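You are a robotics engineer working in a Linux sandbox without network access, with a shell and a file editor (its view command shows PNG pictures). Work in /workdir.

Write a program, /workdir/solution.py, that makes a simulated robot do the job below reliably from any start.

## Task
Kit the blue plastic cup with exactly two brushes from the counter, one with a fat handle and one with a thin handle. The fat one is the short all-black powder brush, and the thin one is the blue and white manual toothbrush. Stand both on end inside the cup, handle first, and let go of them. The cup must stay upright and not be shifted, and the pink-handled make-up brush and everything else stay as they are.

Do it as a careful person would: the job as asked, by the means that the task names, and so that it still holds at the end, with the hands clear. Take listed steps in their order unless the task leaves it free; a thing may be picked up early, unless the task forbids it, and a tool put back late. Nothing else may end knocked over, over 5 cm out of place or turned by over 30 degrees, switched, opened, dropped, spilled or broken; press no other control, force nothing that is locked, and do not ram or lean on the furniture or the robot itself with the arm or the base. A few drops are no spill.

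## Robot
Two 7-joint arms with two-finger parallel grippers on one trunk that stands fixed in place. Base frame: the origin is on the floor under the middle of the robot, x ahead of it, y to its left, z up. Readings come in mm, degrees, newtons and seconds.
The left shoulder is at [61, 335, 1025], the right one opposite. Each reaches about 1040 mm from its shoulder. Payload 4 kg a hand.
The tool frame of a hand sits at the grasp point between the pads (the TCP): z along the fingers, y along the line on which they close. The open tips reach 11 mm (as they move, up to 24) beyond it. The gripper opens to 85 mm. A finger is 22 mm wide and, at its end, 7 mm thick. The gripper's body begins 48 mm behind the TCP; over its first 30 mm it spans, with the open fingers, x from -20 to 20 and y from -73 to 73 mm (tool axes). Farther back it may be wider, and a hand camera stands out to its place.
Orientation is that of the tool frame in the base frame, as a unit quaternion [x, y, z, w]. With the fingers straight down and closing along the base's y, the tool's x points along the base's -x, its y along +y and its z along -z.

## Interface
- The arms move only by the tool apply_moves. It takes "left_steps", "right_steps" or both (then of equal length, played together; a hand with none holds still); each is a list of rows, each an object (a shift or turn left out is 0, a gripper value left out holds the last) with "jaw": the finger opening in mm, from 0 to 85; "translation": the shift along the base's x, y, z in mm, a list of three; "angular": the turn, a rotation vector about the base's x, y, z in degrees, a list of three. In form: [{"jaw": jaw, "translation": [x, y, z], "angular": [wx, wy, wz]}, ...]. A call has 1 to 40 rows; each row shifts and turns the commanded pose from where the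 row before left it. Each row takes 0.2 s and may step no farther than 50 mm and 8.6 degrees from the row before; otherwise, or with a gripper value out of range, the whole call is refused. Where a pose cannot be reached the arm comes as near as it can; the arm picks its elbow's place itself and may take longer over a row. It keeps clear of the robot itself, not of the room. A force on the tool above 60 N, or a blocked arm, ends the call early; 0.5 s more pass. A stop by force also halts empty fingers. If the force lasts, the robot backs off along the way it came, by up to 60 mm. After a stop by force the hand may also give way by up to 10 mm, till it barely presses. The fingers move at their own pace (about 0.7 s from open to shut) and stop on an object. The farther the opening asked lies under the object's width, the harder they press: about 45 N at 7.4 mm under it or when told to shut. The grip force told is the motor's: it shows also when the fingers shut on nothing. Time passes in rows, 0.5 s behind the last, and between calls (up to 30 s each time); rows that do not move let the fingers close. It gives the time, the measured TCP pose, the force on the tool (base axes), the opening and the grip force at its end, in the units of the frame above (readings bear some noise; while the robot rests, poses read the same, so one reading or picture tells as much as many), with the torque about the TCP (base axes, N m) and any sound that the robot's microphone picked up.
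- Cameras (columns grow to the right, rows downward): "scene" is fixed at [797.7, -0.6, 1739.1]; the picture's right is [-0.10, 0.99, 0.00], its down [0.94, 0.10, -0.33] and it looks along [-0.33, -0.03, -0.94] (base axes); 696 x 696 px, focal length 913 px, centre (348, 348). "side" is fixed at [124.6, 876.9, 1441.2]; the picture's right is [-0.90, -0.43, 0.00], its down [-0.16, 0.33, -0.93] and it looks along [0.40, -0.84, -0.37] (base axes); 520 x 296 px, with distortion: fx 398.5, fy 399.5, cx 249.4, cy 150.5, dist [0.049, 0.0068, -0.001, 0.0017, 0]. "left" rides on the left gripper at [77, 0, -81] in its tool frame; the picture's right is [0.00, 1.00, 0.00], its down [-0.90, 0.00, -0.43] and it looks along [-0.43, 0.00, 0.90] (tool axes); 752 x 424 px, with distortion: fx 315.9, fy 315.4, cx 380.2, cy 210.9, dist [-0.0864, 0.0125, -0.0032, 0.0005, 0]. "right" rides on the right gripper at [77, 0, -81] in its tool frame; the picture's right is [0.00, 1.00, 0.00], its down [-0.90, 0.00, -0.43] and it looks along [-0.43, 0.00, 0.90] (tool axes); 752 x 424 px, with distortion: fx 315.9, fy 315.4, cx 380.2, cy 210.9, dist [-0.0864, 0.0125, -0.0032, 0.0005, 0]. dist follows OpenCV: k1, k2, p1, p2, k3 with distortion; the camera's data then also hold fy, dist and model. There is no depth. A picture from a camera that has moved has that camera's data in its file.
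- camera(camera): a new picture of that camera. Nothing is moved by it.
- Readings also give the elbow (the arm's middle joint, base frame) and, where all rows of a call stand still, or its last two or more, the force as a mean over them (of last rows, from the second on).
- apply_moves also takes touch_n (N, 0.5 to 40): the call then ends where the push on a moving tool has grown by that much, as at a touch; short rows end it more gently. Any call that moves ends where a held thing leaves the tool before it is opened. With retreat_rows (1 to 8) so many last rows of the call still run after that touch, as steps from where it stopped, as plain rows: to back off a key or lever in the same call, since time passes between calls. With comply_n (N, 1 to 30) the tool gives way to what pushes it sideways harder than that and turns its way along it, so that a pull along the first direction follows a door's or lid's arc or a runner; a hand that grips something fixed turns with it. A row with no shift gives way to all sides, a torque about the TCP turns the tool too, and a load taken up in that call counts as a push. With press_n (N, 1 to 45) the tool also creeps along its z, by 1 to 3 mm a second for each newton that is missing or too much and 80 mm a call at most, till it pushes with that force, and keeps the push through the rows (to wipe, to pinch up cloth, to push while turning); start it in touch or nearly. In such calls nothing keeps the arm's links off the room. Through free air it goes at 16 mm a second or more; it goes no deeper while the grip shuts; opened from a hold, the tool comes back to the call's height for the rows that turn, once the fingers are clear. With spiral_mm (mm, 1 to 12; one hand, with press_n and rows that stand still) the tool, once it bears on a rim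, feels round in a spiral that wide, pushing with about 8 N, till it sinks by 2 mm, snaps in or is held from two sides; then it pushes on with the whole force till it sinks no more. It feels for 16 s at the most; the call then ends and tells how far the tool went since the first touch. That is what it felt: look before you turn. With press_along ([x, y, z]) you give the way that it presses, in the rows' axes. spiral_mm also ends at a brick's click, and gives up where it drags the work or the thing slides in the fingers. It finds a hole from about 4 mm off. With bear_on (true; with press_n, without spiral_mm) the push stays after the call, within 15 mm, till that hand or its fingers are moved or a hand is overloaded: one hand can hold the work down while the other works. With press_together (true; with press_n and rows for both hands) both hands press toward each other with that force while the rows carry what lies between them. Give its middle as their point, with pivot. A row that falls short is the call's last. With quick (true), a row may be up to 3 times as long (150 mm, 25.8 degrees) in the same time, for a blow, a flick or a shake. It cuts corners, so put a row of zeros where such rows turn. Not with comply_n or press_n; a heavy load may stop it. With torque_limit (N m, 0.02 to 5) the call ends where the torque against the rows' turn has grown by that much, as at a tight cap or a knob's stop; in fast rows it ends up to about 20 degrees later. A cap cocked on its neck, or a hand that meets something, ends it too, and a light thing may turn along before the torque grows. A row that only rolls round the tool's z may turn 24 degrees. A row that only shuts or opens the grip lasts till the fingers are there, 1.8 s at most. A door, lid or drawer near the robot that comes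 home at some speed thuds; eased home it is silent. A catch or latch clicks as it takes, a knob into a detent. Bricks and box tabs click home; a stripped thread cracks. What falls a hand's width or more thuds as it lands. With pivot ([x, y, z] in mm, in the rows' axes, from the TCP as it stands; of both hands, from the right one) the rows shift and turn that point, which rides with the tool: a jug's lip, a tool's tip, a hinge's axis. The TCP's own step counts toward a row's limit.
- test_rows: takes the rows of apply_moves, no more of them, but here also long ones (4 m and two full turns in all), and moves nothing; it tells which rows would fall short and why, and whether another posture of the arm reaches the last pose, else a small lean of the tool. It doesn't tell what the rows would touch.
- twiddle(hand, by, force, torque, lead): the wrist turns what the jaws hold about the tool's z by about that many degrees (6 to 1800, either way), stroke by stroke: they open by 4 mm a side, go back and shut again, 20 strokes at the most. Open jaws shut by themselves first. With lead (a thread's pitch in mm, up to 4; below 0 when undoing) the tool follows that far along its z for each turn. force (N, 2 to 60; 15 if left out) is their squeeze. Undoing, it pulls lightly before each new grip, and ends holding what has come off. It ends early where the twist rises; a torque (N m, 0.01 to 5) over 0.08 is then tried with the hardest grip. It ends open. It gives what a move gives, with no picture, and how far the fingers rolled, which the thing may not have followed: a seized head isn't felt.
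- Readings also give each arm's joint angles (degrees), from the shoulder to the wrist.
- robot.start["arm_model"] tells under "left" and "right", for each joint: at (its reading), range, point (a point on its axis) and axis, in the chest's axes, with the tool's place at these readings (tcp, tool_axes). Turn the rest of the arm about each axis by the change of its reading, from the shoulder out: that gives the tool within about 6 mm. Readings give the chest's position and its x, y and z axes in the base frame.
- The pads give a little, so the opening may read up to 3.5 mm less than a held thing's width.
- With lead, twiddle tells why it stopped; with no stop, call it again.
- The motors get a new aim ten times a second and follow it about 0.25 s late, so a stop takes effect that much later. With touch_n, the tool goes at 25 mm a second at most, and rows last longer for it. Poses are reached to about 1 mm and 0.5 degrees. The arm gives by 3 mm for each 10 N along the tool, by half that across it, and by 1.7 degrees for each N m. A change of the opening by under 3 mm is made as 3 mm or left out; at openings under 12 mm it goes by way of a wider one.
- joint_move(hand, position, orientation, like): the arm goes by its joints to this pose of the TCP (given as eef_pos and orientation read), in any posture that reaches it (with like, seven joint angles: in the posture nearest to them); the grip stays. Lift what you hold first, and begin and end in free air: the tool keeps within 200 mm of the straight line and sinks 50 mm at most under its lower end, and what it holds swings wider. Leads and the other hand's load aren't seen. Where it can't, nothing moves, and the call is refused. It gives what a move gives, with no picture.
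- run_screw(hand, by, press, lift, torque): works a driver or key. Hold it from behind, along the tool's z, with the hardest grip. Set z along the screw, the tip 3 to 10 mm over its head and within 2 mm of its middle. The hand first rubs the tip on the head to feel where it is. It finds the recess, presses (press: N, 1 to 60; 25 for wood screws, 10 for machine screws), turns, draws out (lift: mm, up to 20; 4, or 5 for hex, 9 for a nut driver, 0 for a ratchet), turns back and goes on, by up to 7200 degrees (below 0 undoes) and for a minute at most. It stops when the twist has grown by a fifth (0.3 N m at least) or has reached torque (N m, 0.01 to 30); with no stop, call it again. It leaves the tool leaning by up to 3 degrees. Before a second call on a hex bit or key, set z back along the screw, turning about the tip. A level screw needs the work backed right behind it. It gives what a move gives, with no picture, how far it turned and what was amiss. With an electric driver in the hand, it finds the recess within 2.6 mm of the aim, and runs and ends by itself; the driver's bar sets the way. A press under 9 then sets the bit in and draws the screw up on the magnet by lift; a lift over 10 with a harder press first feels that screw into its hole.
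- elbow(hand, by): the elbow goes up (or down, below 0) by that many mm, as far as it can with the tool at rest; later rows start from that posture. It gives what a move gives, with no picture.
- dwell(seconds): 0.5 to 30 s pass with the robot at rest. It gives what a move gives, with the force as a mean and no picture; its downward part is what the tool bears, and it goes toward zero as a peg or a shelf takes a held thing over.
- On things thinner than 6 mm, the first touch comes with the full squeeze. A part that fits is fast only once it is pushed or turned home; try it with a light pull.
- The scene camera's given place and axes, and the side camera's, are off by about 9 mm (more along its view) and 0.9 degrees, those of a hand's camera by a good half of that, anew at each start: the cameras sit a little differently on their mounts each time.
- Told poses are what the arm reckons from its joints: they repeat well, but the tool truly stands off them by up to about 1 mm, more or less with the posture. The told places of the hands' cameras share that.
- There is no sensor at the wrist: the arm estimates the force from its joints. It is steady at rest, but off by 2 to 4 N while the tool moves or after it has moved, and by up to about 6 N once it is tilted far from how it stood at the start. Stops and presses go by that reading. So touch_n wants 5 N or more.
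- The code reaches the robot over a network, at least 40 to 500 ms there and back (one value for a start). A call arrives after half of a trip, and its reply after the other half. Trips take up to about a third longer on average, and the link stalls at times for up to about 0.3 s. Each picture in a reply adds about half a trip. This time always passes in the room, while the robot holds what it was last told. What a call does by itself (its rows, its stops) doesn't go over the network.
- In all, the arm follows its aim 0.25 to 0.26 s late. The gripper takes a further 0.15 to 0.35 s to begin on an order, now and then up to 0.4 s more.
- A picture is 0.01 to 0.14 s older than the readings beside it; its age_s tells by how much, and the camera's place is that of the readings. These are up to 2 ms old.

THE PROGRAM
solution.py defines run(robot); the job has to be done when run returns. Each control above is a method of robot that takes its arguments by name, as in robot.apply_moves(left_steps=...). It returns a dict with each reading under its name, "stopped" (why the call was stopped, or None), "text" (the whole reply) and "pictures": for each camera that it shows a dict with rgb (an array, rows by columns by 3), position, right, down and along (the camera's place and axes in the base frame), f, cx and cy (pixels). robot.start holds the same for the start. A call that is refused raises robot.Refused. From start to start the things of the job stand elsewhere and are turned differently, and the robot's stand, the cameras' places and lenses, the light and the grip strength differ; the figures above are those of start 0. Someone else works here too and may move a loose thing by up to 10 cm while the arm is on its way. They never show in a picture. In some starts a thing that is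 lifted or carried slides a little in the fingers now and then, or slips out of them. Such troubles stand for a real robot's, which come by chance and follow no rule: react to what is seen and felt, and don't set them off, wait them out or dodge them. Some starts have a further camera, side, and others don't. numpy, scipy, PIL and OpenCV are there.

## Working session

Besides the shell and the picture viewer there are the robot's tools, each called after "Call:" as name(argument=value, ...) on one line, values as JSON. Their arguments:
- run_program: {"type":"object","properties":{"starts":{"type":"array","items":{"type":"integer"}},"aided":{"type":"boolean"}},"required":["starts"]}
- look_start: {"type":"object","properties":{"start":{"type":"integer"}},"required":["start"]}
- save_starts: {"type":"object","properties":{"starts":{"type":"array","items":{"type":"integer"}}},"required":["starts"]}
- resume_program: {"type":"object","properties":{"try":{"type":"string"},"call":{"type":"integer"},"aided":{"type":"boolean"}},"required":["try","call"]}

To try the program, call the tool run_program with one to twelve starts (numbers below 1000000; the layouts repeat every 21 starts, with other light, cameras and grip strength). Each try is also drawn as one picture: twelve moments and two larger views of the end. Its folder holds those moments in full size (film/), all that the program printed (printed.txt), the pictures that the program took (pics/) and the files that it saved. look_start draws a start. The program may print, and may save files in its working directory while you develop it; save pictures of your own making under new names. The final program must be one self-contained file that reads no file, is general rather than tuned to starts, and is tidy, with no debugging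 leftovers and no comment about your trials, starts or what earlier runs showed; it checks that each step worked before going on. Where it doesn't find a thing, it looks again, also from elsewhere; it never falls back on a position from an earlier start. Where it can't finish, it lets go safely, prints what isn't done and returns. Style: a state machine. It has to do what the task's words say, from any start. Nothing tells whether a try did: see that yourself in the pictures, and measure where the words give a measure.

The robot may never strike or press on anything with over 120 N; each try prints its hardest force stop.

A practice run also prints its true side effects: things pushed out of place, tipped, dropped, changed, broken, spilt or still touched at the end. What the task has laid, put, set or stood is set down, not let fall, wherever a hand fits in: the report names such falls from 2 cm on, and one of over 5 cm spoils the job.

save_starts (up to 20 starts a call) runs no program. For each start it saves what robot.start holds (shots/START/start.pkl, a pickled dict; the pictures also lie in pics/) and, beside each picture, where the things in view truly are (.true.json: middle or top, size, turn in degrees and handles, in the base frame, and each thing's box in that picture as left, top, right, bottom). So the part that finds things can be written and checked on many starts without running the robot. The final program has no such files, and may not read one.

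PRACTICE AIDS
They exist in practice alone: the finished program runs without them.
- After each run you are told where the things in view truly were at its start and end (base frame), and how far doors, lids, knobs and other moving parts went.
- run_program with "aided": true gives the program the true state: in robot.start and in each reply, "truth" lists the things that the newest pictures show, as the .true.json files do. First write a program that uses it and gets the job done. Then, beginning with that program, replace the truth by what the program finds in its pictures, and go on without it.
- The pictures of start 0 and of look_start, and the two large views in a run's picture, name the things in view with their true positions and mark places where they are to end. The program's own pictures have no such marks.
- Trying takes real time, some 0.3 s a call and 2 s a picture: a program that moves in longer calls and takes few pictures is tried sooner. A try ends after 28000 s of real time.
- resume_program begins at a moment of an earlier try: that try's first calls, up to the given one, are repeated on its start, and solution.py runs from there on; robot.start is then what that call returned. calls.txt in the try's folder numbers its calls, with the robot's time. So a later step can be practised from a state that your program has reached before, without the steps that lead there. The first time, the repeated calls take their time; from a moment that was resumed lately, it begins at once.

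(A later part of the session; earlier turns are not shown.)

View /workdir/view/scenes_a.png

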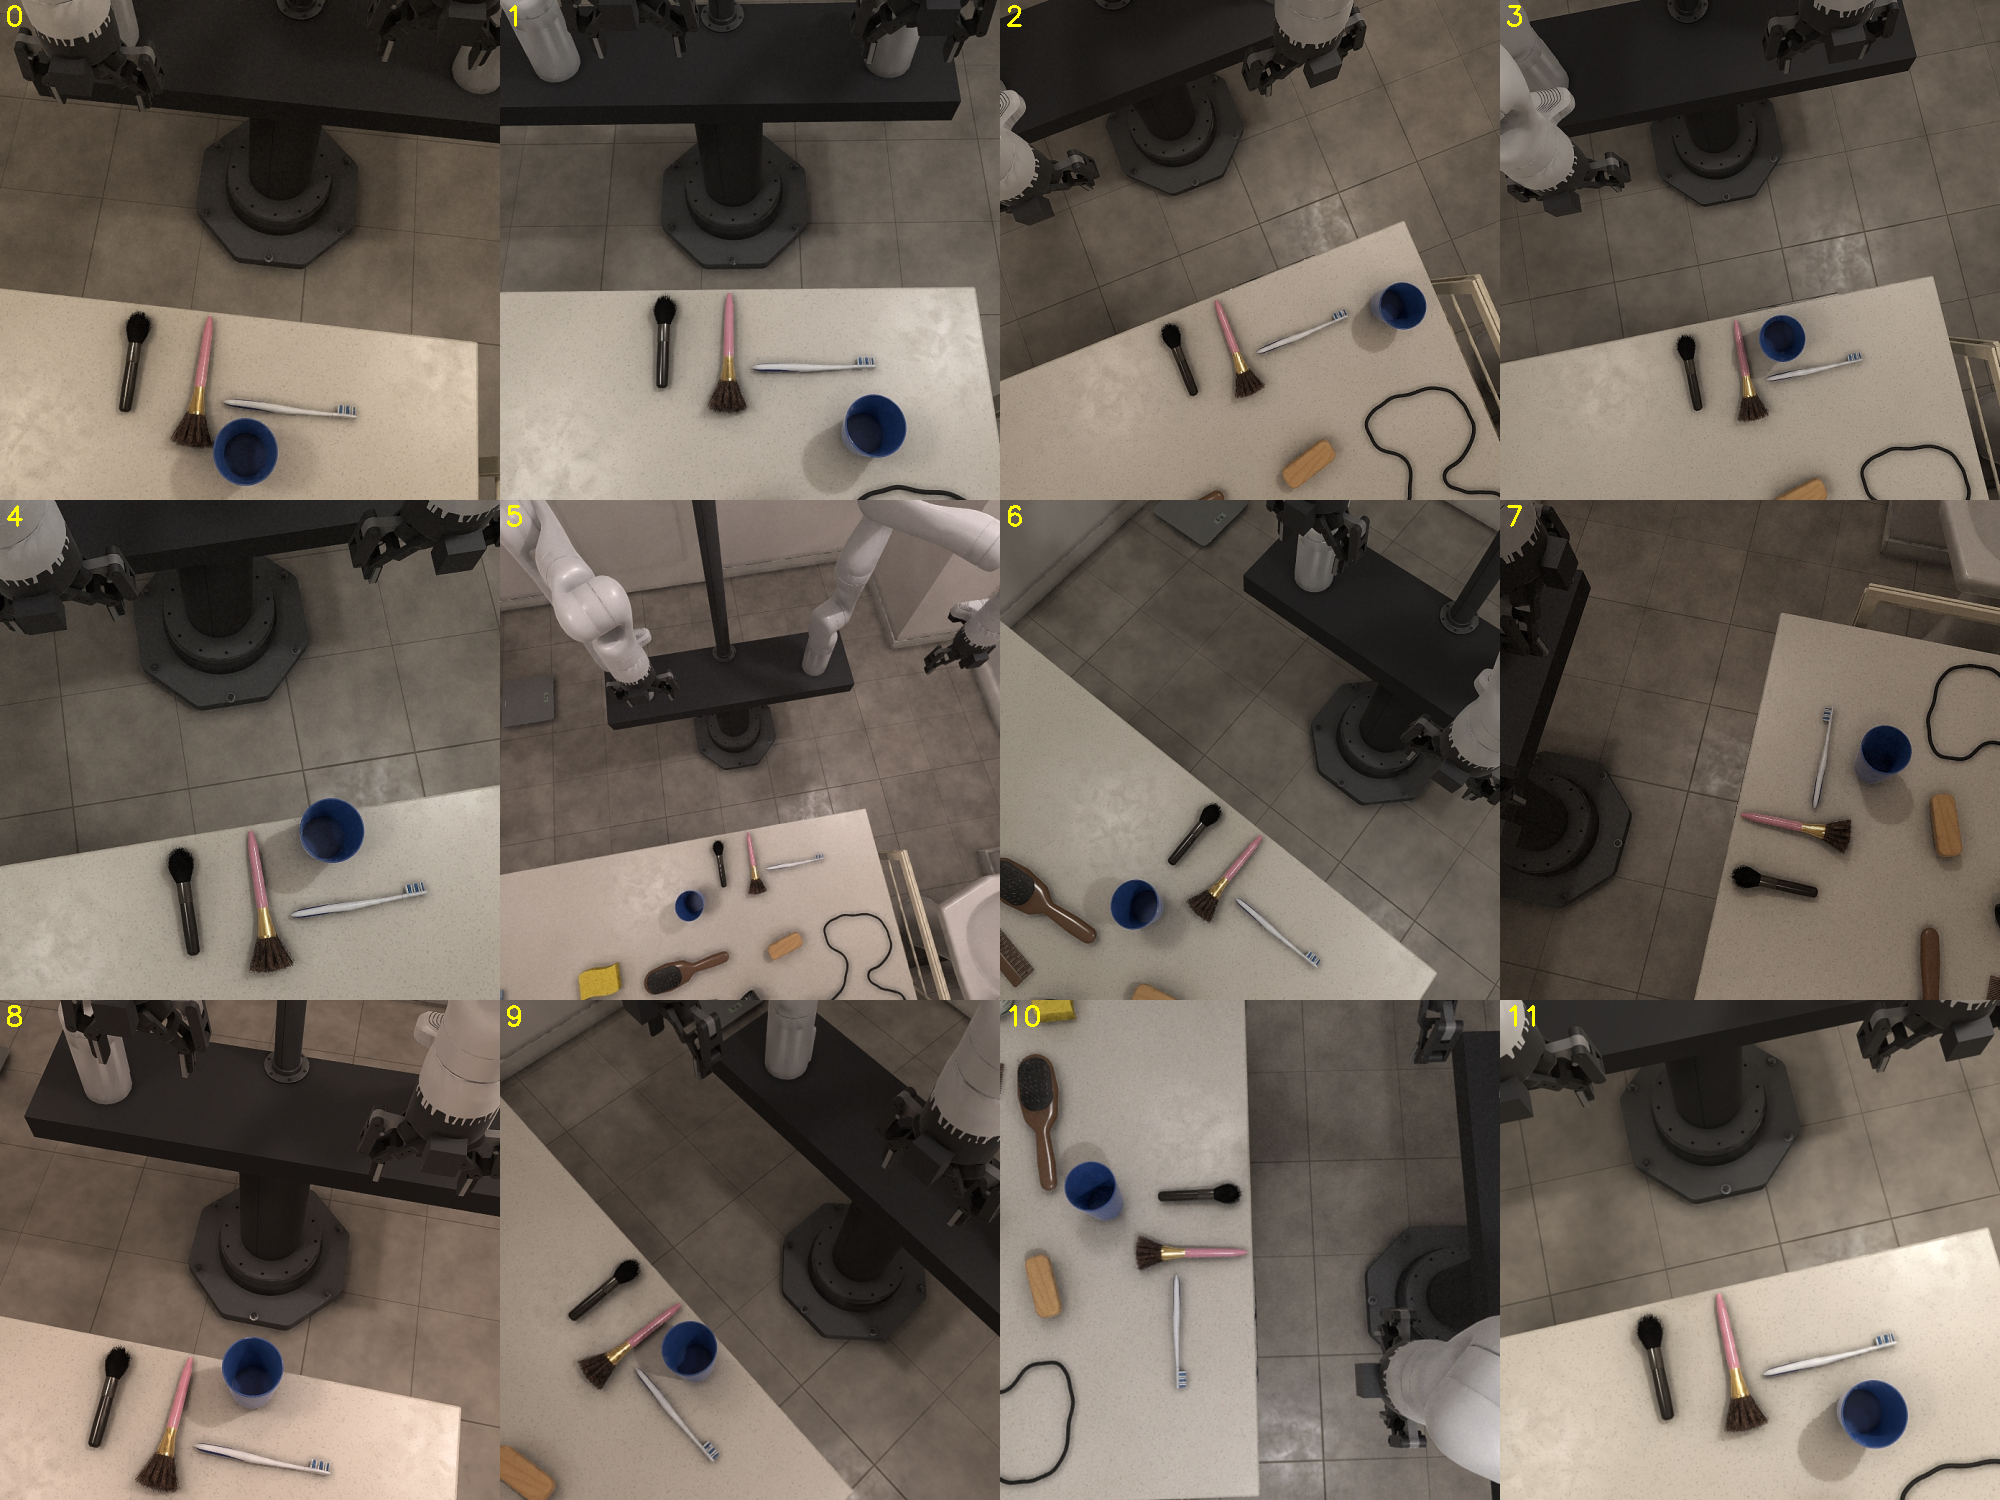

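View /workdir/view/scenes_b.png

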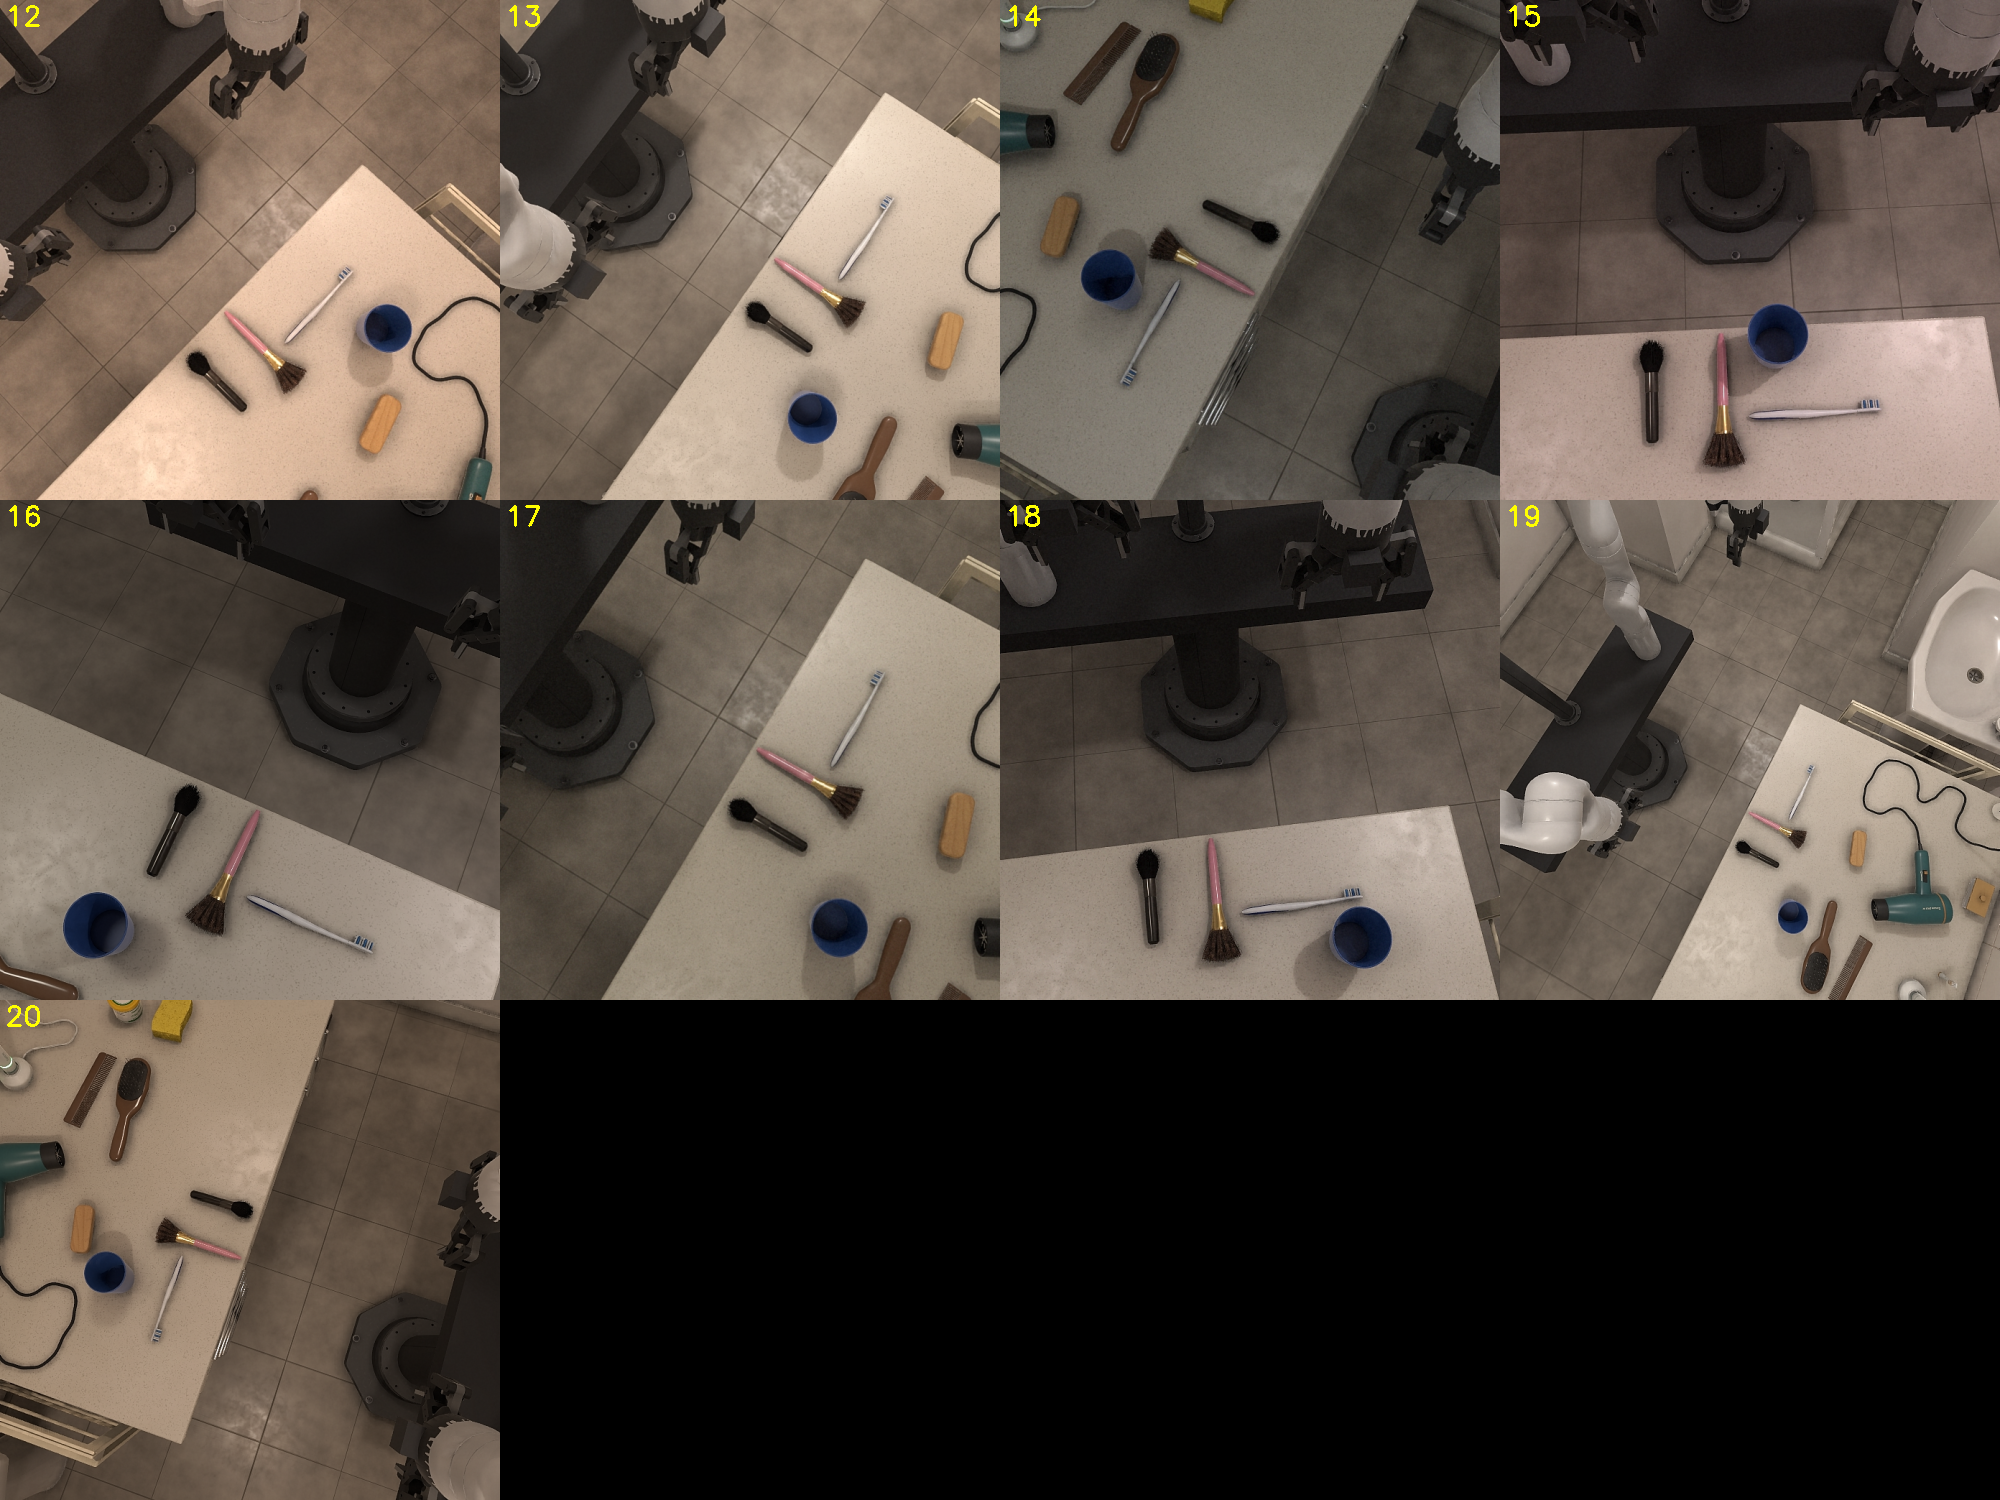

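```bash
cd /workdir; python3 - <<'E'
import pickle,numpy as np,cv2
d=pickle.load(open(f'/workdir/shots/4/start.pkl','rb'))
im=d['pictures']['scene']['rgb'][400:680,210:620,::-1]
a=cv2.resize(im,None,fx=3.5,fy=3.5,interpolation=cv2.INTER_CUBIC)
cv2.imwrite('view/z1.png',a)
ims=[]
for s in [0,3,5,8,14,18]:
    d=pickle.load(open(f'/workdir/shots/{s}/start.pkl','rb'))
    im=d['pictures']['side']['rgb'][:,:,::-1]
    print(im.shape, d['pictures']['side']['position'], d['pictures']['left']['rgb'].shape, d['pictures']['left']['f'], d['pictures']['left']['dist'])
    ims.append(cv2.resize(im,(900,512),interpolation=cv2.INTER_CUBIC))
cv2.imwrite('view/sides.png',np.vstack([np.hstack(ims[i:i+2]) for i in range(0,6,2)]))
for s in range(40):
    d=pickle.load(open(f'/workdir/shots/{s}/start.pkl','rb'))
    p=d['pictures']['right']
    print(s,p['rgb'].shape,p['f'],p['cx'],p['cy'],p.get('dist'),p.get('model'),d['right_orientation'], np.round(np.array(p['position'])-d['right_eef_pos'],1), p['along'])
E
```

```text
(296, 520, 3) [ 124.6  876.9 1441.2] (424, 752, 3) 315.9 [-0.0864  0.0125 -0.0032  0.0005  0.    ]
(296, 520, 3) [1093.9 -457.8 1305.9] (424, 752, 3) 315.9 [-0.0864  0.0125 -0.0032  0.0005  0.    ]
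(296, 520, 3) [1039.8  895.7 1346.9] (424, 752, 3) 315.9 [-0.0864  0.0125 -0.0032  0.0005  0.    ]
(296, 520, 3) [ 734.1 -651.5 1177.1] (424, 752, 3) 315.9 [-0.0864  0.0125 -0.0032  0.0005  0.    ]
(296, 520, 3) [ 145.7  544.5 1247.3] (424, 752, 3) 315.9 [-0.0864  0.0125 -0.0032  0.0005  0.    ]
(296, 520, 3) [ 290.   682.5 1225.2] (424, 752, 3) 315.9 [-0.0864  0.0125 -0.0032  0.0005  0.    ]
0 (424, 752, 3) 315.9 380.2 210.9 [-0.0864  0.0125 -0.0032  0.0005  0.    ] radial [-0.001, 1.0, 0.0, 0.001] [-76.6   0.4  81.2] [ 0.4306 -0.0012 -0.9026]
1 (424, 752, 3) 315.9 380.2 210.9 [-0.0864  0.0125 -0.0032  0.0005  0.    ] radial [0.0, 1.0, 0.0, 0.0] [-76.8   0.7  81.3] [ 4.312e-01  7.000e-04 -9.023e-01]
2 (424, 752, 3) 315.9 380.2 210.9 [-0.0864  0.0125 -0.0032  0.0005  0.    ] radial [0.0, 1.0, 0.0, 0.001] [-77.    0.4  81.4] [ 0.4311 -0.     -0.9023]
3 (424, 752, 3) 315.9 380.2 210.9 [-0.0864  0.0125 -0.0032  0.0005  0.    ] radial [0.001, 1.0, 0.0, 0.0] [-76.7   0.5  81.2] [ 0.429  -0.0018 -0.9033]
4 (424, 752, 3) 315.9 380.2 210.9 [-0.0864  0.0125 -0.0032  0.0005  0.    ] radial [0.0, 1.0, 0.0, 0.0] [-76.8   0.4  81.3] [ 0.4303 -0.0014 -0.9027]
5 (424, 752, 3) 315.9 380.2 210.9 [-0.0864  0.0125 -0.0032  0.0005  0.    ] radial [0.0, 1.0, 0.0, 0.0] [-76.7   0.3  81.1] [ 0.4322 -0.001  -0.9017]
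6 (424, 752, 3) 315.9 380.2 210.9 [-0.0864  0.0125 -0.0032  0.0005  0.    ] radial [0.0, 1.0, 0.0, 0.0] [-76.5   0.8  81.5] [ 4.316e-01 -2.000e-04 -9.021e-01]
7 (424, 752, 3) 315.9 380.2 210.9 [-0.0864  0.0125 -0.0032  0.0005  0.    ] radial [0.0, 1.0, 0.0, 0.0] [-76.5   0.4  81.3] [ 4.311e-01 -5.000e-04 -9.023e-01]
8 (424, 752, 3) 315.9 380.2 210.9 [-0.0864  0.0125 -0.0032  0.0005  0.    ] radial [0.001, 1.0, 0.0, -0.001] [-76.9   1.   81.5] [ 4.315e-01 -5.000e-04 -9.021e-01]
9 (424, 752, 3) 315.9 380.2 210.9 [-0.0864  0.0125 -0.0032  0.0005  0.    ] radial [0.001, 1.0, 0.0, 0.0] [-76.9   0.6  80.9] [ 4.320e-01  5.000e-04 -9.019e-01]
10 (424, 752, 3) 315.9 380.2 210.9 [-0.0864  0.0125 -0.0032  0.0005  0.    ] radial [0.001, 1.0, 0.001, 0.001] [-76.7   0.9  81.2] [ 4.306e-01 -9.000e-04 -9.026e-01]
11 (424, 752, 3) 315.9 380.2 210.9 [-0.0864  0.0125 -0.0032  0.0005  0.    ] radial [0.0, 1.0, 0.001, 0.0] [-77.    0.6  81.4] [ 4.298e-01  9.000e-04 -9.029e-01]
12 (424, 752, 3) 315.9 380.2 210.9 [-0.0864  0.0125 -0.0032  0.0005  0.    ] radial [0.001, 1.0, 0.0, 0.001] [-76.8   0.7  81. ] [ 0.4304 -0.0016 -0.9027]
13 (424, 752, 3) 315.9 380.2 210.9 [-0.0864  0.0125 -0.0032  0.0005  0.    ] radial [0.0, 1.0, 0.0, 0.0] [-76.8   0.5  81.3] [ 4.289e-01  4.000e-04 -9.033e-01]
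14 (424, 752, 3) 315.9 380.2 210.9 [-0.0864  0.0125 -0.0032  0.0005  0.    ] radial [-0.001, 1.0, 0.001, 0.0] [-76.9   0.1  81.2] [ 0.4303  0.0026 -0.9027]
15 (424, 752, 3) 315.9 380.2 210.9 [-0.0864  0.0125 -0.0032  0.0005  0.    ] radial [0.0, 1.0, 0.0, 0.0] [-76.8   0.6  81.1] [ 0.4306 -0.0015 -0.9026]
16 (424, 752, 3) 315.9 380.2 210.9 [-0.0864  0.0125 -0.0032  0.0005  0.    ] radial [0.001, 1.0, 0.001, 0.0] [-76.8   0.7  81.6] [ 0.4295  0.0015 -0.903 ]
17 (424, 752, 3) 315.9 380.2 210.9 [-0.0864  0.0125 -0.0032  0.0005  0.    ] radial [0.001, 1.0, 0.001, 0.0] [-76.7   0.7  81.2] [ 0.4312  0.0017 -0.9022]
18 (424, 752, 3) 315.9 380.2 210.9 [-0.0864  0.0125 -0.0032  0.0005  0.    ] radial [0.0, 1.0, 0.0, 0.0] [-76.8   0.5  81.1] [ 4.308e-01  3.000e-04 -9.024e-01]
19 (424, 752, 3) 315.9 380.2 210.9 [-0.0864  0.0125 -0.0032  0.0005  0.    ] radial [0.001, 1.0, 0.0, -0.001] [-76.6   0.6  81. ] [ 4.304e-01 -2.000e-04 -9.027e-01]
20 (424, 752, 3) 315.9 380.2 210.9 [-0.0864  0.0125 -0.0032  0.0005  0.    ] radial [0.0, 1.0, 0.0, 0.0] [-76.6   0.6  81.1] [ 4.310e-01 -5.000e-04 -9.024e-01]
21 (424, 752, 3) 315.9 380.2 210.9 [-0.0864  0.0125 -0.0032  0.0005  0.    ] radial [0.002, 1.0, 0.0, 0.0] [-76.7   0.8  81.3] [ 4.311e-01 -7.000e-04 -9.024e-01]
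22 (424, 752, 3) 315.9 380.2 210.9 [-0.0864  0.0125 -0.0032  0.0005  0.    ] radial [0.0, 1.0, 0.0, 0.0] [-77.    0.5  81.3] [ 0.4299  0.0012 -0.9029]
23 (424, 752, 3) 315.9 380.2 210.9 [-0.0864  0.0125 -0.0032  0.0005  0.    ] radial [0.0, 1.0, 0.0, 0.0] [-76.7   0.7  81.4] [ 0.4301 -0.001  -0.9027]
24 (424, 752, 3) 315.9 380.2 210.9 [-0.0864  0.0125 -0.0032  0.0005  0.    ] radial [0.0, 1.0, 0.001, 0.0] [-76.9   0.8  81.1] [ 4.295e-01  6.000e-04 -9.030e-01]
25 (424, 752, 3) 315.9 380.2 210.9 [-0.0864  0.0125 -0.0032  0.0005  0.    ] radial [0.0, 1.0, 0.001, 0.0] [-76.7   0.3  80.8] [ 0.4292  0.0021 -0.9032]
26 (424, 752, 3) 315.9 380.2 210.9 [-0.0864  0.0125 -0.0032  0.0005  0.    ] radial [0.001, 1.0, 0.0, 0.001] [-76.8   0.5  80.9] [ 0.4315 -0.     -0.9022]
27 (424, 752, 3) 315.9 380.2 210.9 [-0.0864  0.0125 -0.0032  0.0005  0.    ] radial [0.0, 1.0, 0.0, 0.0] [-76.7   0.6  81.3] [ 4.281e-01  8.000e-04 -9.037e-01]
28 (424, 752, 3) 315.9 380.2 210.9 [-0.0864  0.0125 -0.0032  0.0005  0.    ] radial [0.0, 1.0, 0.0, 0.0] [-76.8   0.6  81.3] [ 4.316e-01 -2.000e-04 -9.020e-01]
29 (424, 752, 3) 315.9 380.2 210.9 [-0.0864  0.0125 -0.0032  0.0005  0.    ] radial [0.002, 1.0, 0.0, 0.001] [-76.4   0.8  81.3] [ 4.34e-01 -9.00e-04 -9.01e-01]
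30 (424, 752, 3) 315.9 380.2 210.9 [-0.0864  0.0125 -0.0032  0.0005  0.    ] radial [0.001, 1.0, 0.0, -0.001] [-76.7   0.7  81.5] [ 0.4291 -0.0016 -0.9033]
31 (424, 752, 3) 315.9 380.2 210.9 [-0.0864  0.0125 -0.0032  0.0005  0.    ] radial [0.001, 1.0, 0.0, 0.001] [-76.9   0.7  81.3] [ 0.4318 -0.001  -0.902 ]
32 (424, 752, 3) 315.9 380.2 210.9 [-0.0864  0.0125 -0.0032  0.0005  0.    ] radial [0.001, 1.0, 0.0, 0.0] [-76.9   0.6  81.4] [ 4.328e-01  5.000e-04 -9.015e-01]
33 (424, 752, 3) 315.9 380.2 210.9 [-0.0864  0.0125 -0.0032  0.0005  0.    ] radial [0.001, 1.0, 0.0, -0.002] [-76.6   0.9  81.6] [ 4.257e-01 -5.000e-04 -9.049e-01]
34 (424, 752, 3) 315.9 380.2 210.9 [-0.0864  0.0125 -0.0032  0.0005  0.    ] radial [0.001, 1.0, 0.0, 0.0] [-76.8   0.6  81.2] [ 4.284e-01 -1.000e-04 -9.036e-01]
35 (424, 752, 3) 315.9 380.2 210.9 [-0.0864  0.0125 -0.0032  0.0005  0.    ] radial [0.0, 1.0, 0.0, 0.0] [-76.7   0.7  81.4] [ 4.300e-01  3.000e-04 -9.028e-01]
36 (424, 752, 3) 315.9 380.2 210.9 [-0.0864  0.0125 -0.0032  0.0005  0.    ] radial [0.001, 1.0, 0.0, 0.0] [-76.6   0.8  81.4] [ 4.311e-01 -2.000e-04 -9.024e-01]
37 (424, 752, 3) 315.9 380.2 210.9 [-0.0864  0.0125 -0.0032  0.0005  0.    ] radial [0.0, 1.0, 0.0, 0.0] [-76.6   0.5  81.3] [ 4.303e-01 -8.000e-04 -9.027e-01]
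38 (424, 752, 3) 315.9 380.2 210.9 [-0.0864  0.0125 -0.0032  0.0005  0.    ] radial [0.001, 1.0, 0.0, 0.0] [-76.6   0.9  81.3] [ 4.310e-01 -7.000e-04 -9.024e-01]
39 (424, 752, 3) 315.9 380.2 210.9 [-0.0864  0.0125 -0.0032  0.0005  0.    ] radial [0.0, 1.0, 0.001, 0.0] [-76.6   0.6  81.4] [ 4.299e-01  5.000e-04 -9.029e-01]
```

View /workdir/view/z1.png

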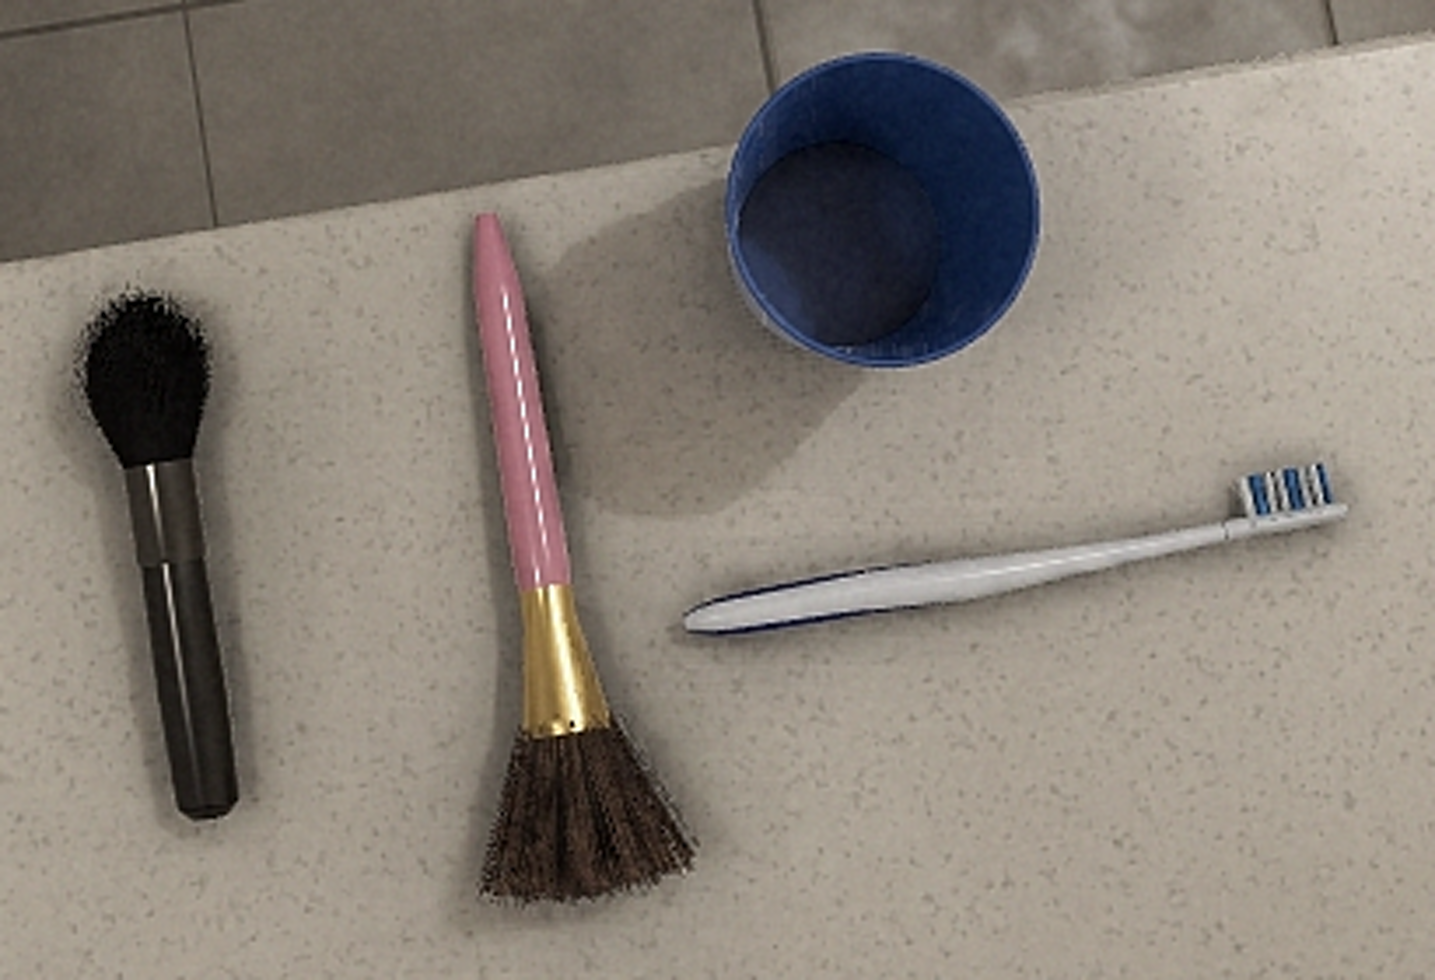

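View /workdir/view/sides.png

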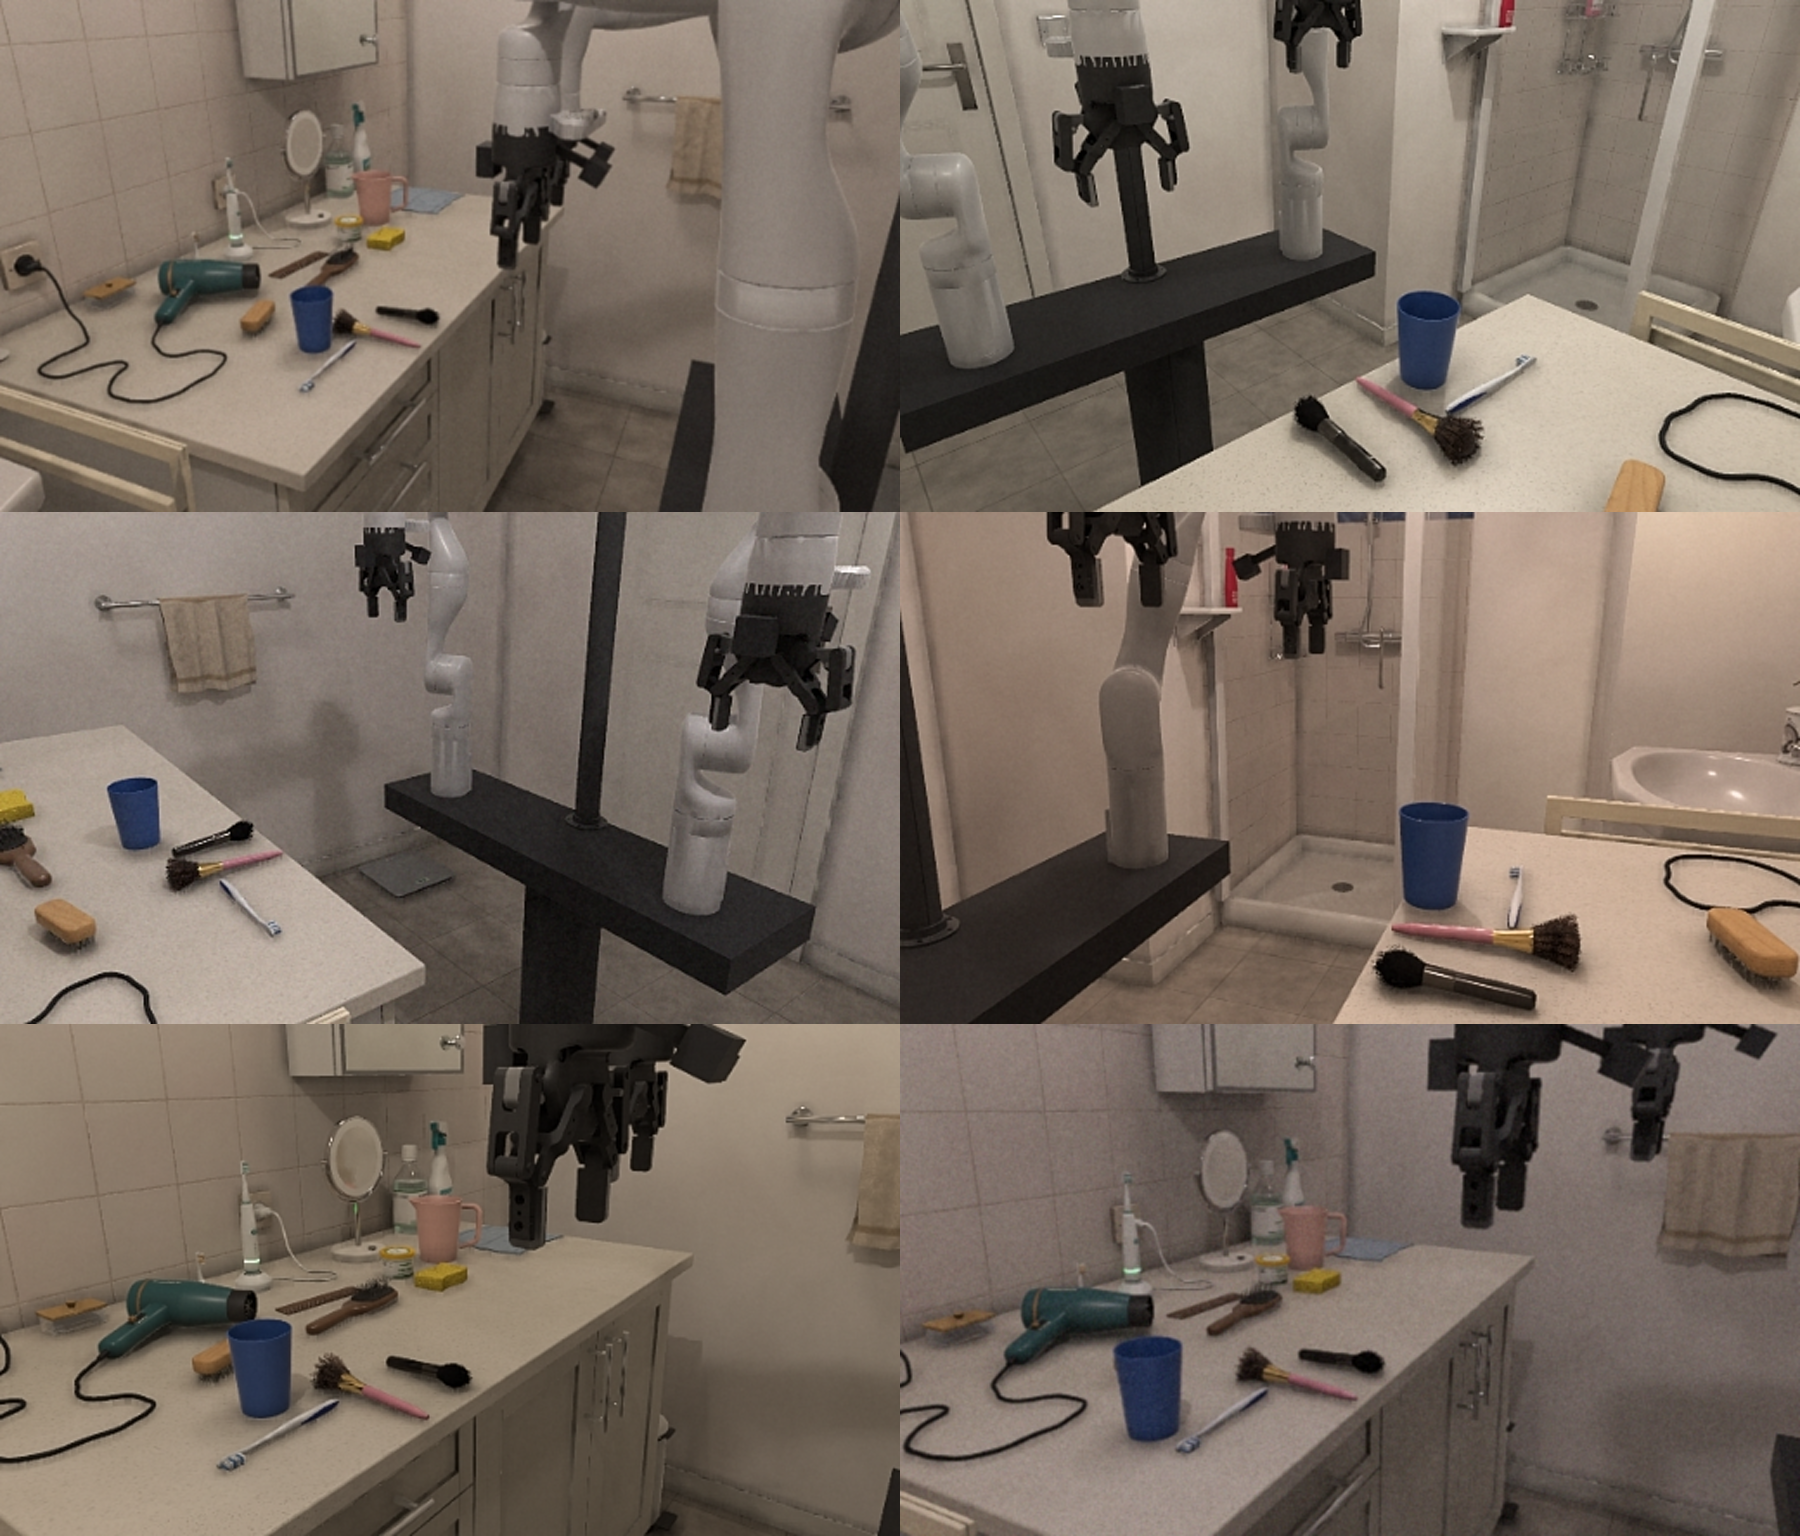

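```bash
cd /workdir; cat > dev/xlib.py <<'E'
import numpy as np, pickle, time, os
from scipy.spatial.transform import Rotation as Rot
def unit(v): v=np.asarray(v,float); return v/np.linalg.norm(v)
def frame(z,xhint):
    z=unit(z); x=np.asarray(xhint,float); x=unit(x-z*(x@z)); return np.column_stack([x,np.cross(z,x),z])
def tool(az,el,up=True):
    a,e=np.radians([az,el]); u=np.array([np.cos(a),np.sin(a),0]); z=u*np.cos(e)-np.array([0,0,1.])*np.sin(e)
    x=u*np.sin(e)+np.array([0,0,1.])*np.cos(e)
    return frame(z,x if up else -x)
class X:
    def __init__(s,robot): s.r=robot; s.last=robot.start; s.log=[]
    def pose(s,h): return np.array(s.last[h+'_eef_pos'],float),Rot.from_quat(s.last[h+'_orientation']).as_matrix()
    def rows(s,h,p,R,jaw=None,step=40,astep=8,roll=0):
        p0,R0=s.pose(h)
        z0,z1=R0[:,2],R[:,2]; ax=np.cross(z0,z1); an=np.arctan2(np.linalg.norm(ax),z0@z1)
        sw=ax/(np.linalg.norm(ax)+1e-12)*an
        M=(Rot.from_rotvec(sw).as_matrix()@R0).T@R; tw=np.arctan2(M[1,0],M[0,0])
        j7=s.last[h+'_joint angles'][6]
        sg=-1 if h=='right' else 1
        tw=min([tw,tw+2*np.pi,tw-2*np.pi],key=lambda t: abs(j7+sg*np.degrees(t))+0.3*abs(np.degrees(t)))
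        n=int(max(1,np.ceil(np.linalg.norm(p-p0)/step),np.ceil(np.degrees(np.hypot(an,tw))/astep)))
        out=[];Rp=R0
        for i in range(1,n+1):
            Ri=Rot.from_rotvec(sw*i/n).as_matrix()@R0@Rot.from_rotvec([0,0,tw*i/n]).as_matrix()
            r={'translation':list(map(float,(p-p0)/n)),'angular':list(map(float,Rot.from_matrix(Ri@Rp.T).as_rotvec(degrees=True)))}
            if jaw is not None: r['jaw']=jaw
            out.append(r);Rp=Ri
        return out
    def go(s,h,p,R,jaw=None,step=40,astep=8,**k):
        p=np.array(p,float); rows=s.rows(h,p,R,jaw,step,astep); t=time.time()
        for i in range(0,len(rows),40): s.last=s.r.apply_moves(**{h+'_steps':rows[i:i+40]},**k)
        p1,R1=s.pose(h)
        print('go',h,p.round(1),'err',(p1-p).round(1),round(np.degrees(Rot.from_matrix(R1@R.T).magnitude()),2),'q',s.last[h+'_joint angles'],'F',s.last[h+'_force'],'stop',s.last['stopped'],'pics',list(s.last.get('pictures',{})),'t',s.last['t'],round(time.time()-t,1))
        s.log.append(('go',s.last)); return s.last
    def jaw(s,h,j):
        s.last=s.r.apply_moves(**{h+'_steps':[{'jaw':j}]}); s.log.append(('jaw',s.last)); print('jaw',h,j,s.last[h+'_finger_gap'],s.last[h+'_grip_force']); return s.last
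    def cam(s,c,tag='cam'):
        r=s.r.camera(camera=c); s.log.append((tag,r)); return r
    def save(s): pickle.dump([('start',s.r.start)]+s.log,open('log.pkl','wb'))
E
cat > dev/x1.py <<'E'
def run(robot):
    x=X(robot)
    print(os.getcwd(), os.listdir('.'), [a for a in dir(robot) if a[0]!='_'])
    try:
        print(robot.test_rows(left_steps=[{'translation':[300,0,0]},{'translation':[300,0,0]}]))
        print(robot.test_rows(left_steps=[{'translation':[100,0,0]}]))
        x.go('right',[400,-400,1100],tool(0,90,False))
        r=x.go('left',[690,100,1080],tool(-30,60))
        print(r['text']); print(r.keys())
        r=x.cam('left'); print(r['text']); print(r.keys())
        x.go('left',[690,60,1030],tool(-90,50))
        x.go('left',[690,100,930],tool(-90,45))
        x.jaw('left',30); x.cam('scene')
        x.jaw('left',0)
        x.jaw('left',85)
        x.go('left',[690,100,1050],tool(-90,45))
        x.go('left',[550,300,1100],tool(-20,60))
        x.go('right',[640,-100,1080],tool(20,60))
        x.go('right',[620,-170,940],tool(0,45))
        x.go('right',[620,-170,1050],tool(0,45))
        x.go('right',[700,-30,1020],tool(25,50))
        x.go('right',[720,-30,1050],tool(25,50,False))
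    finally: x.save()
E
cat dev/xlib.py dev/x1.py > solution.py
```

```text
(no output)
```

Call:
run_program(starts=[0], aided=true)

```text
start 0: the program ran to its end; ended at 37 s after 18 calls; force stops 0; side effects: none; picture: runs/003_start0/film.png
truly, at the start (base frame, mm): toothbrush middle [697.0, 43.0, 866.0], turned -11.0 degrees; beaker top [762.0, -9.0, 864.0], turned 93.0 degrees; powder brush middle [664.0, -170.0, 872.0], turned -91.0 degrees; makeup brush middle [675.0, -78.0, 876.0], turned 0.0 degrees
truly, at the end (base frame, mm): toothbrush middle [697.0, 43.0, 866.0], turned -11.0 degrees; beaker top [762.0, -9.0, 864.0], turned 93.0 degrees; powder brush middle [664.0, -170.0, 872.0], turned -91.0 degrees; plastic cup middle [762.0, -9.0, 910.0], turned 93.0 degrees; makeup brush middle [675.0, -78.0, 876.0], turned 0.0 degrees; nail brush middle [900.0, -30.0, 877.0], turned -75.0 degrees; top vanity drawer middle [872.0, 30.0, 744.0], slid to 0.0 (shut 0.0, open 575.0); dryer switch middle [1081.0, -9.0, 903.0], slid to -0.0 (shut 0.0, open 16.0); hairbrush middle [916.0, -300.0, 880.0], turned -82.0 degrees; hair dryer cord middle [1026.0, 168.0, 873.0]; hair dryer middle [1056.0, -62.0, 889.0], turned -152.0 degrees
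truly, parts that move: top vanity drawer slides from 0 (shut) to 575 (open) mm: 0 at the start, 0 to 0 on the way, 0 at the end; second vanity drawer slides from 0 (shut) to 575 (open) mm: 0 at the start, 0 to 0 on the way, 0 at the end; dryer switch slides from 0 (shut) to 16 (open) mm: -0 at the start, -0 to -0 on the way, -0 at the end
_finger_gap: 85.1
left_grip_force: 0.1
left_joint angles: [17.9, 29.6, 1.3, 68.1, -8.7, 53.4, 16.6]
left_elbow: [259.0, 271.0, 1390.9]
right_eef_pos: [400.5, -398.9, 1100.0]
right_orientation: [-0.001, 1.0, 0.0, 0.001]
right_force: [-0.3, -0.8, 2.7]
right_moment: [-0.12, -0.24, 0.06]
right_finger_gap: 85.1
right_grip_force: 0.1
right_joint angles: [-72.0, 27.1, -91.9, 90.1, 27.1, 90.8, 160.3]
right_elbow: [106.1, -511.1, 1402.0]
left joints allow a turn about the tool's z of: [190.0, -210.0]
chest position: [-0.2, -0.1, 1024.9]
chest axes: [[1.0, 0.0, 0.0], [0.0, 1.0, 0.0], [0.0, 0.0, 1.0]]
dict_keys(['stopped', 'text', 't', 'left_eef_pos', 'left_orientation', 'left_force', 'left_moment', 'left_finger_gap', 'left_grip_force', 'left_joint angles', 'left_elbow', 'right_eef_pos', 'right_orientation', 'right_force', 'right_moment', 'right_finger_gap', 'right_grip_force', 'right_joint angles', 'right_elbow', "left joints allow a turn about the tool's z of", 'chest position', 'chest axes', 'truth', 'pictures'])
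taken
dict_keys(['stopped', 'text', 'taken', 'truth', 'pictures'])
go left [ 690.   60. 1030.] err [-0.2  0.5 -0.1] 0.43 q [-2.4, 51.8, -25.3, 45.5, -20.0, 76.7, 80.5] F [-1.1, -0.1, -1.7] stop None pics [] t 9.9 2.1
go left [690. 100. 930.] err [-0.5 -0.1 -0.5] 0.24 q [-10.2, 57.1, -27.1, 58.3, -24.7, 65.8, 95.5] F [-1.4, 0.7, -1.5] stop None pics [] t 11.2 1.2
jaw left 30 30.4 0.0
jaw left 0 0.0 33.5
jaw left 85 85.1 0.0
go left [ 690.  100. 1050.] err [-0.3 -0.4  0.1] 0.55 q [-8.1, 51.4, -26.8, 45.9, -23.7, 79.7, 85.0] F [-2.7, 1.0, -2.5] stop None pics [] t 17.5 1.2
go left [ 550.  300. 1100.] err [ 0.1  0.1 -0.3] 0.54 q [-10.8, 5.5, -7.4, 98.8, -14.6, 48.3, 30.4] F [1.1, -0.1, -1.7] stop None pics [] t 20.1 2.4
go right [ 640. -100. 1080.] err [-0.8 -2.3  1.4] 0.24 q [1.5, 25.7, -31.9, 78.6, 21.8, 50.4, -16.9] F [-0.3, 0.5, -0.2] stop None pics [] t 25.7 5.2
go right [ 620. -170.  940.] err [-0.1 -0.1  0. ] 0.35 q [55.5, 29.7, 42.2, 116.8, 49.7, -2.9, -75.5] F [-2.0, -0.9, 1.3] stop None pics [] t 27.9 2.0
go right [ 620. -170. 1050.] err [ 0.1 -0.2 -0.2] 0.31 q [36.3, 14.9, 14.0, 106.7, 40.0, 21.4, -57.0] F [-0.7, 1.3, 0.9] stop None pics [] t 29.1 1.1
go right [ 700.  -30. 1020.] err [ 0.7 -0.1 -0.9] 0.23 q [14.7, 32.9, -16.8, 81.8, 20.7, 27.4, -15.8] F [-2.3, 0.4, -0.1] stop None pics [] t 30.9 1.6
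go right [ 720.  -30. 1050.] err [-1.5  1.  -0.3] 0.19 q [-4.1, 44.2, -58.1, 73.7, 60.1, 46.8, 142.8] F [-0.3, -0.1, 0.6] stop None pics [] t 36.9 5.4
```

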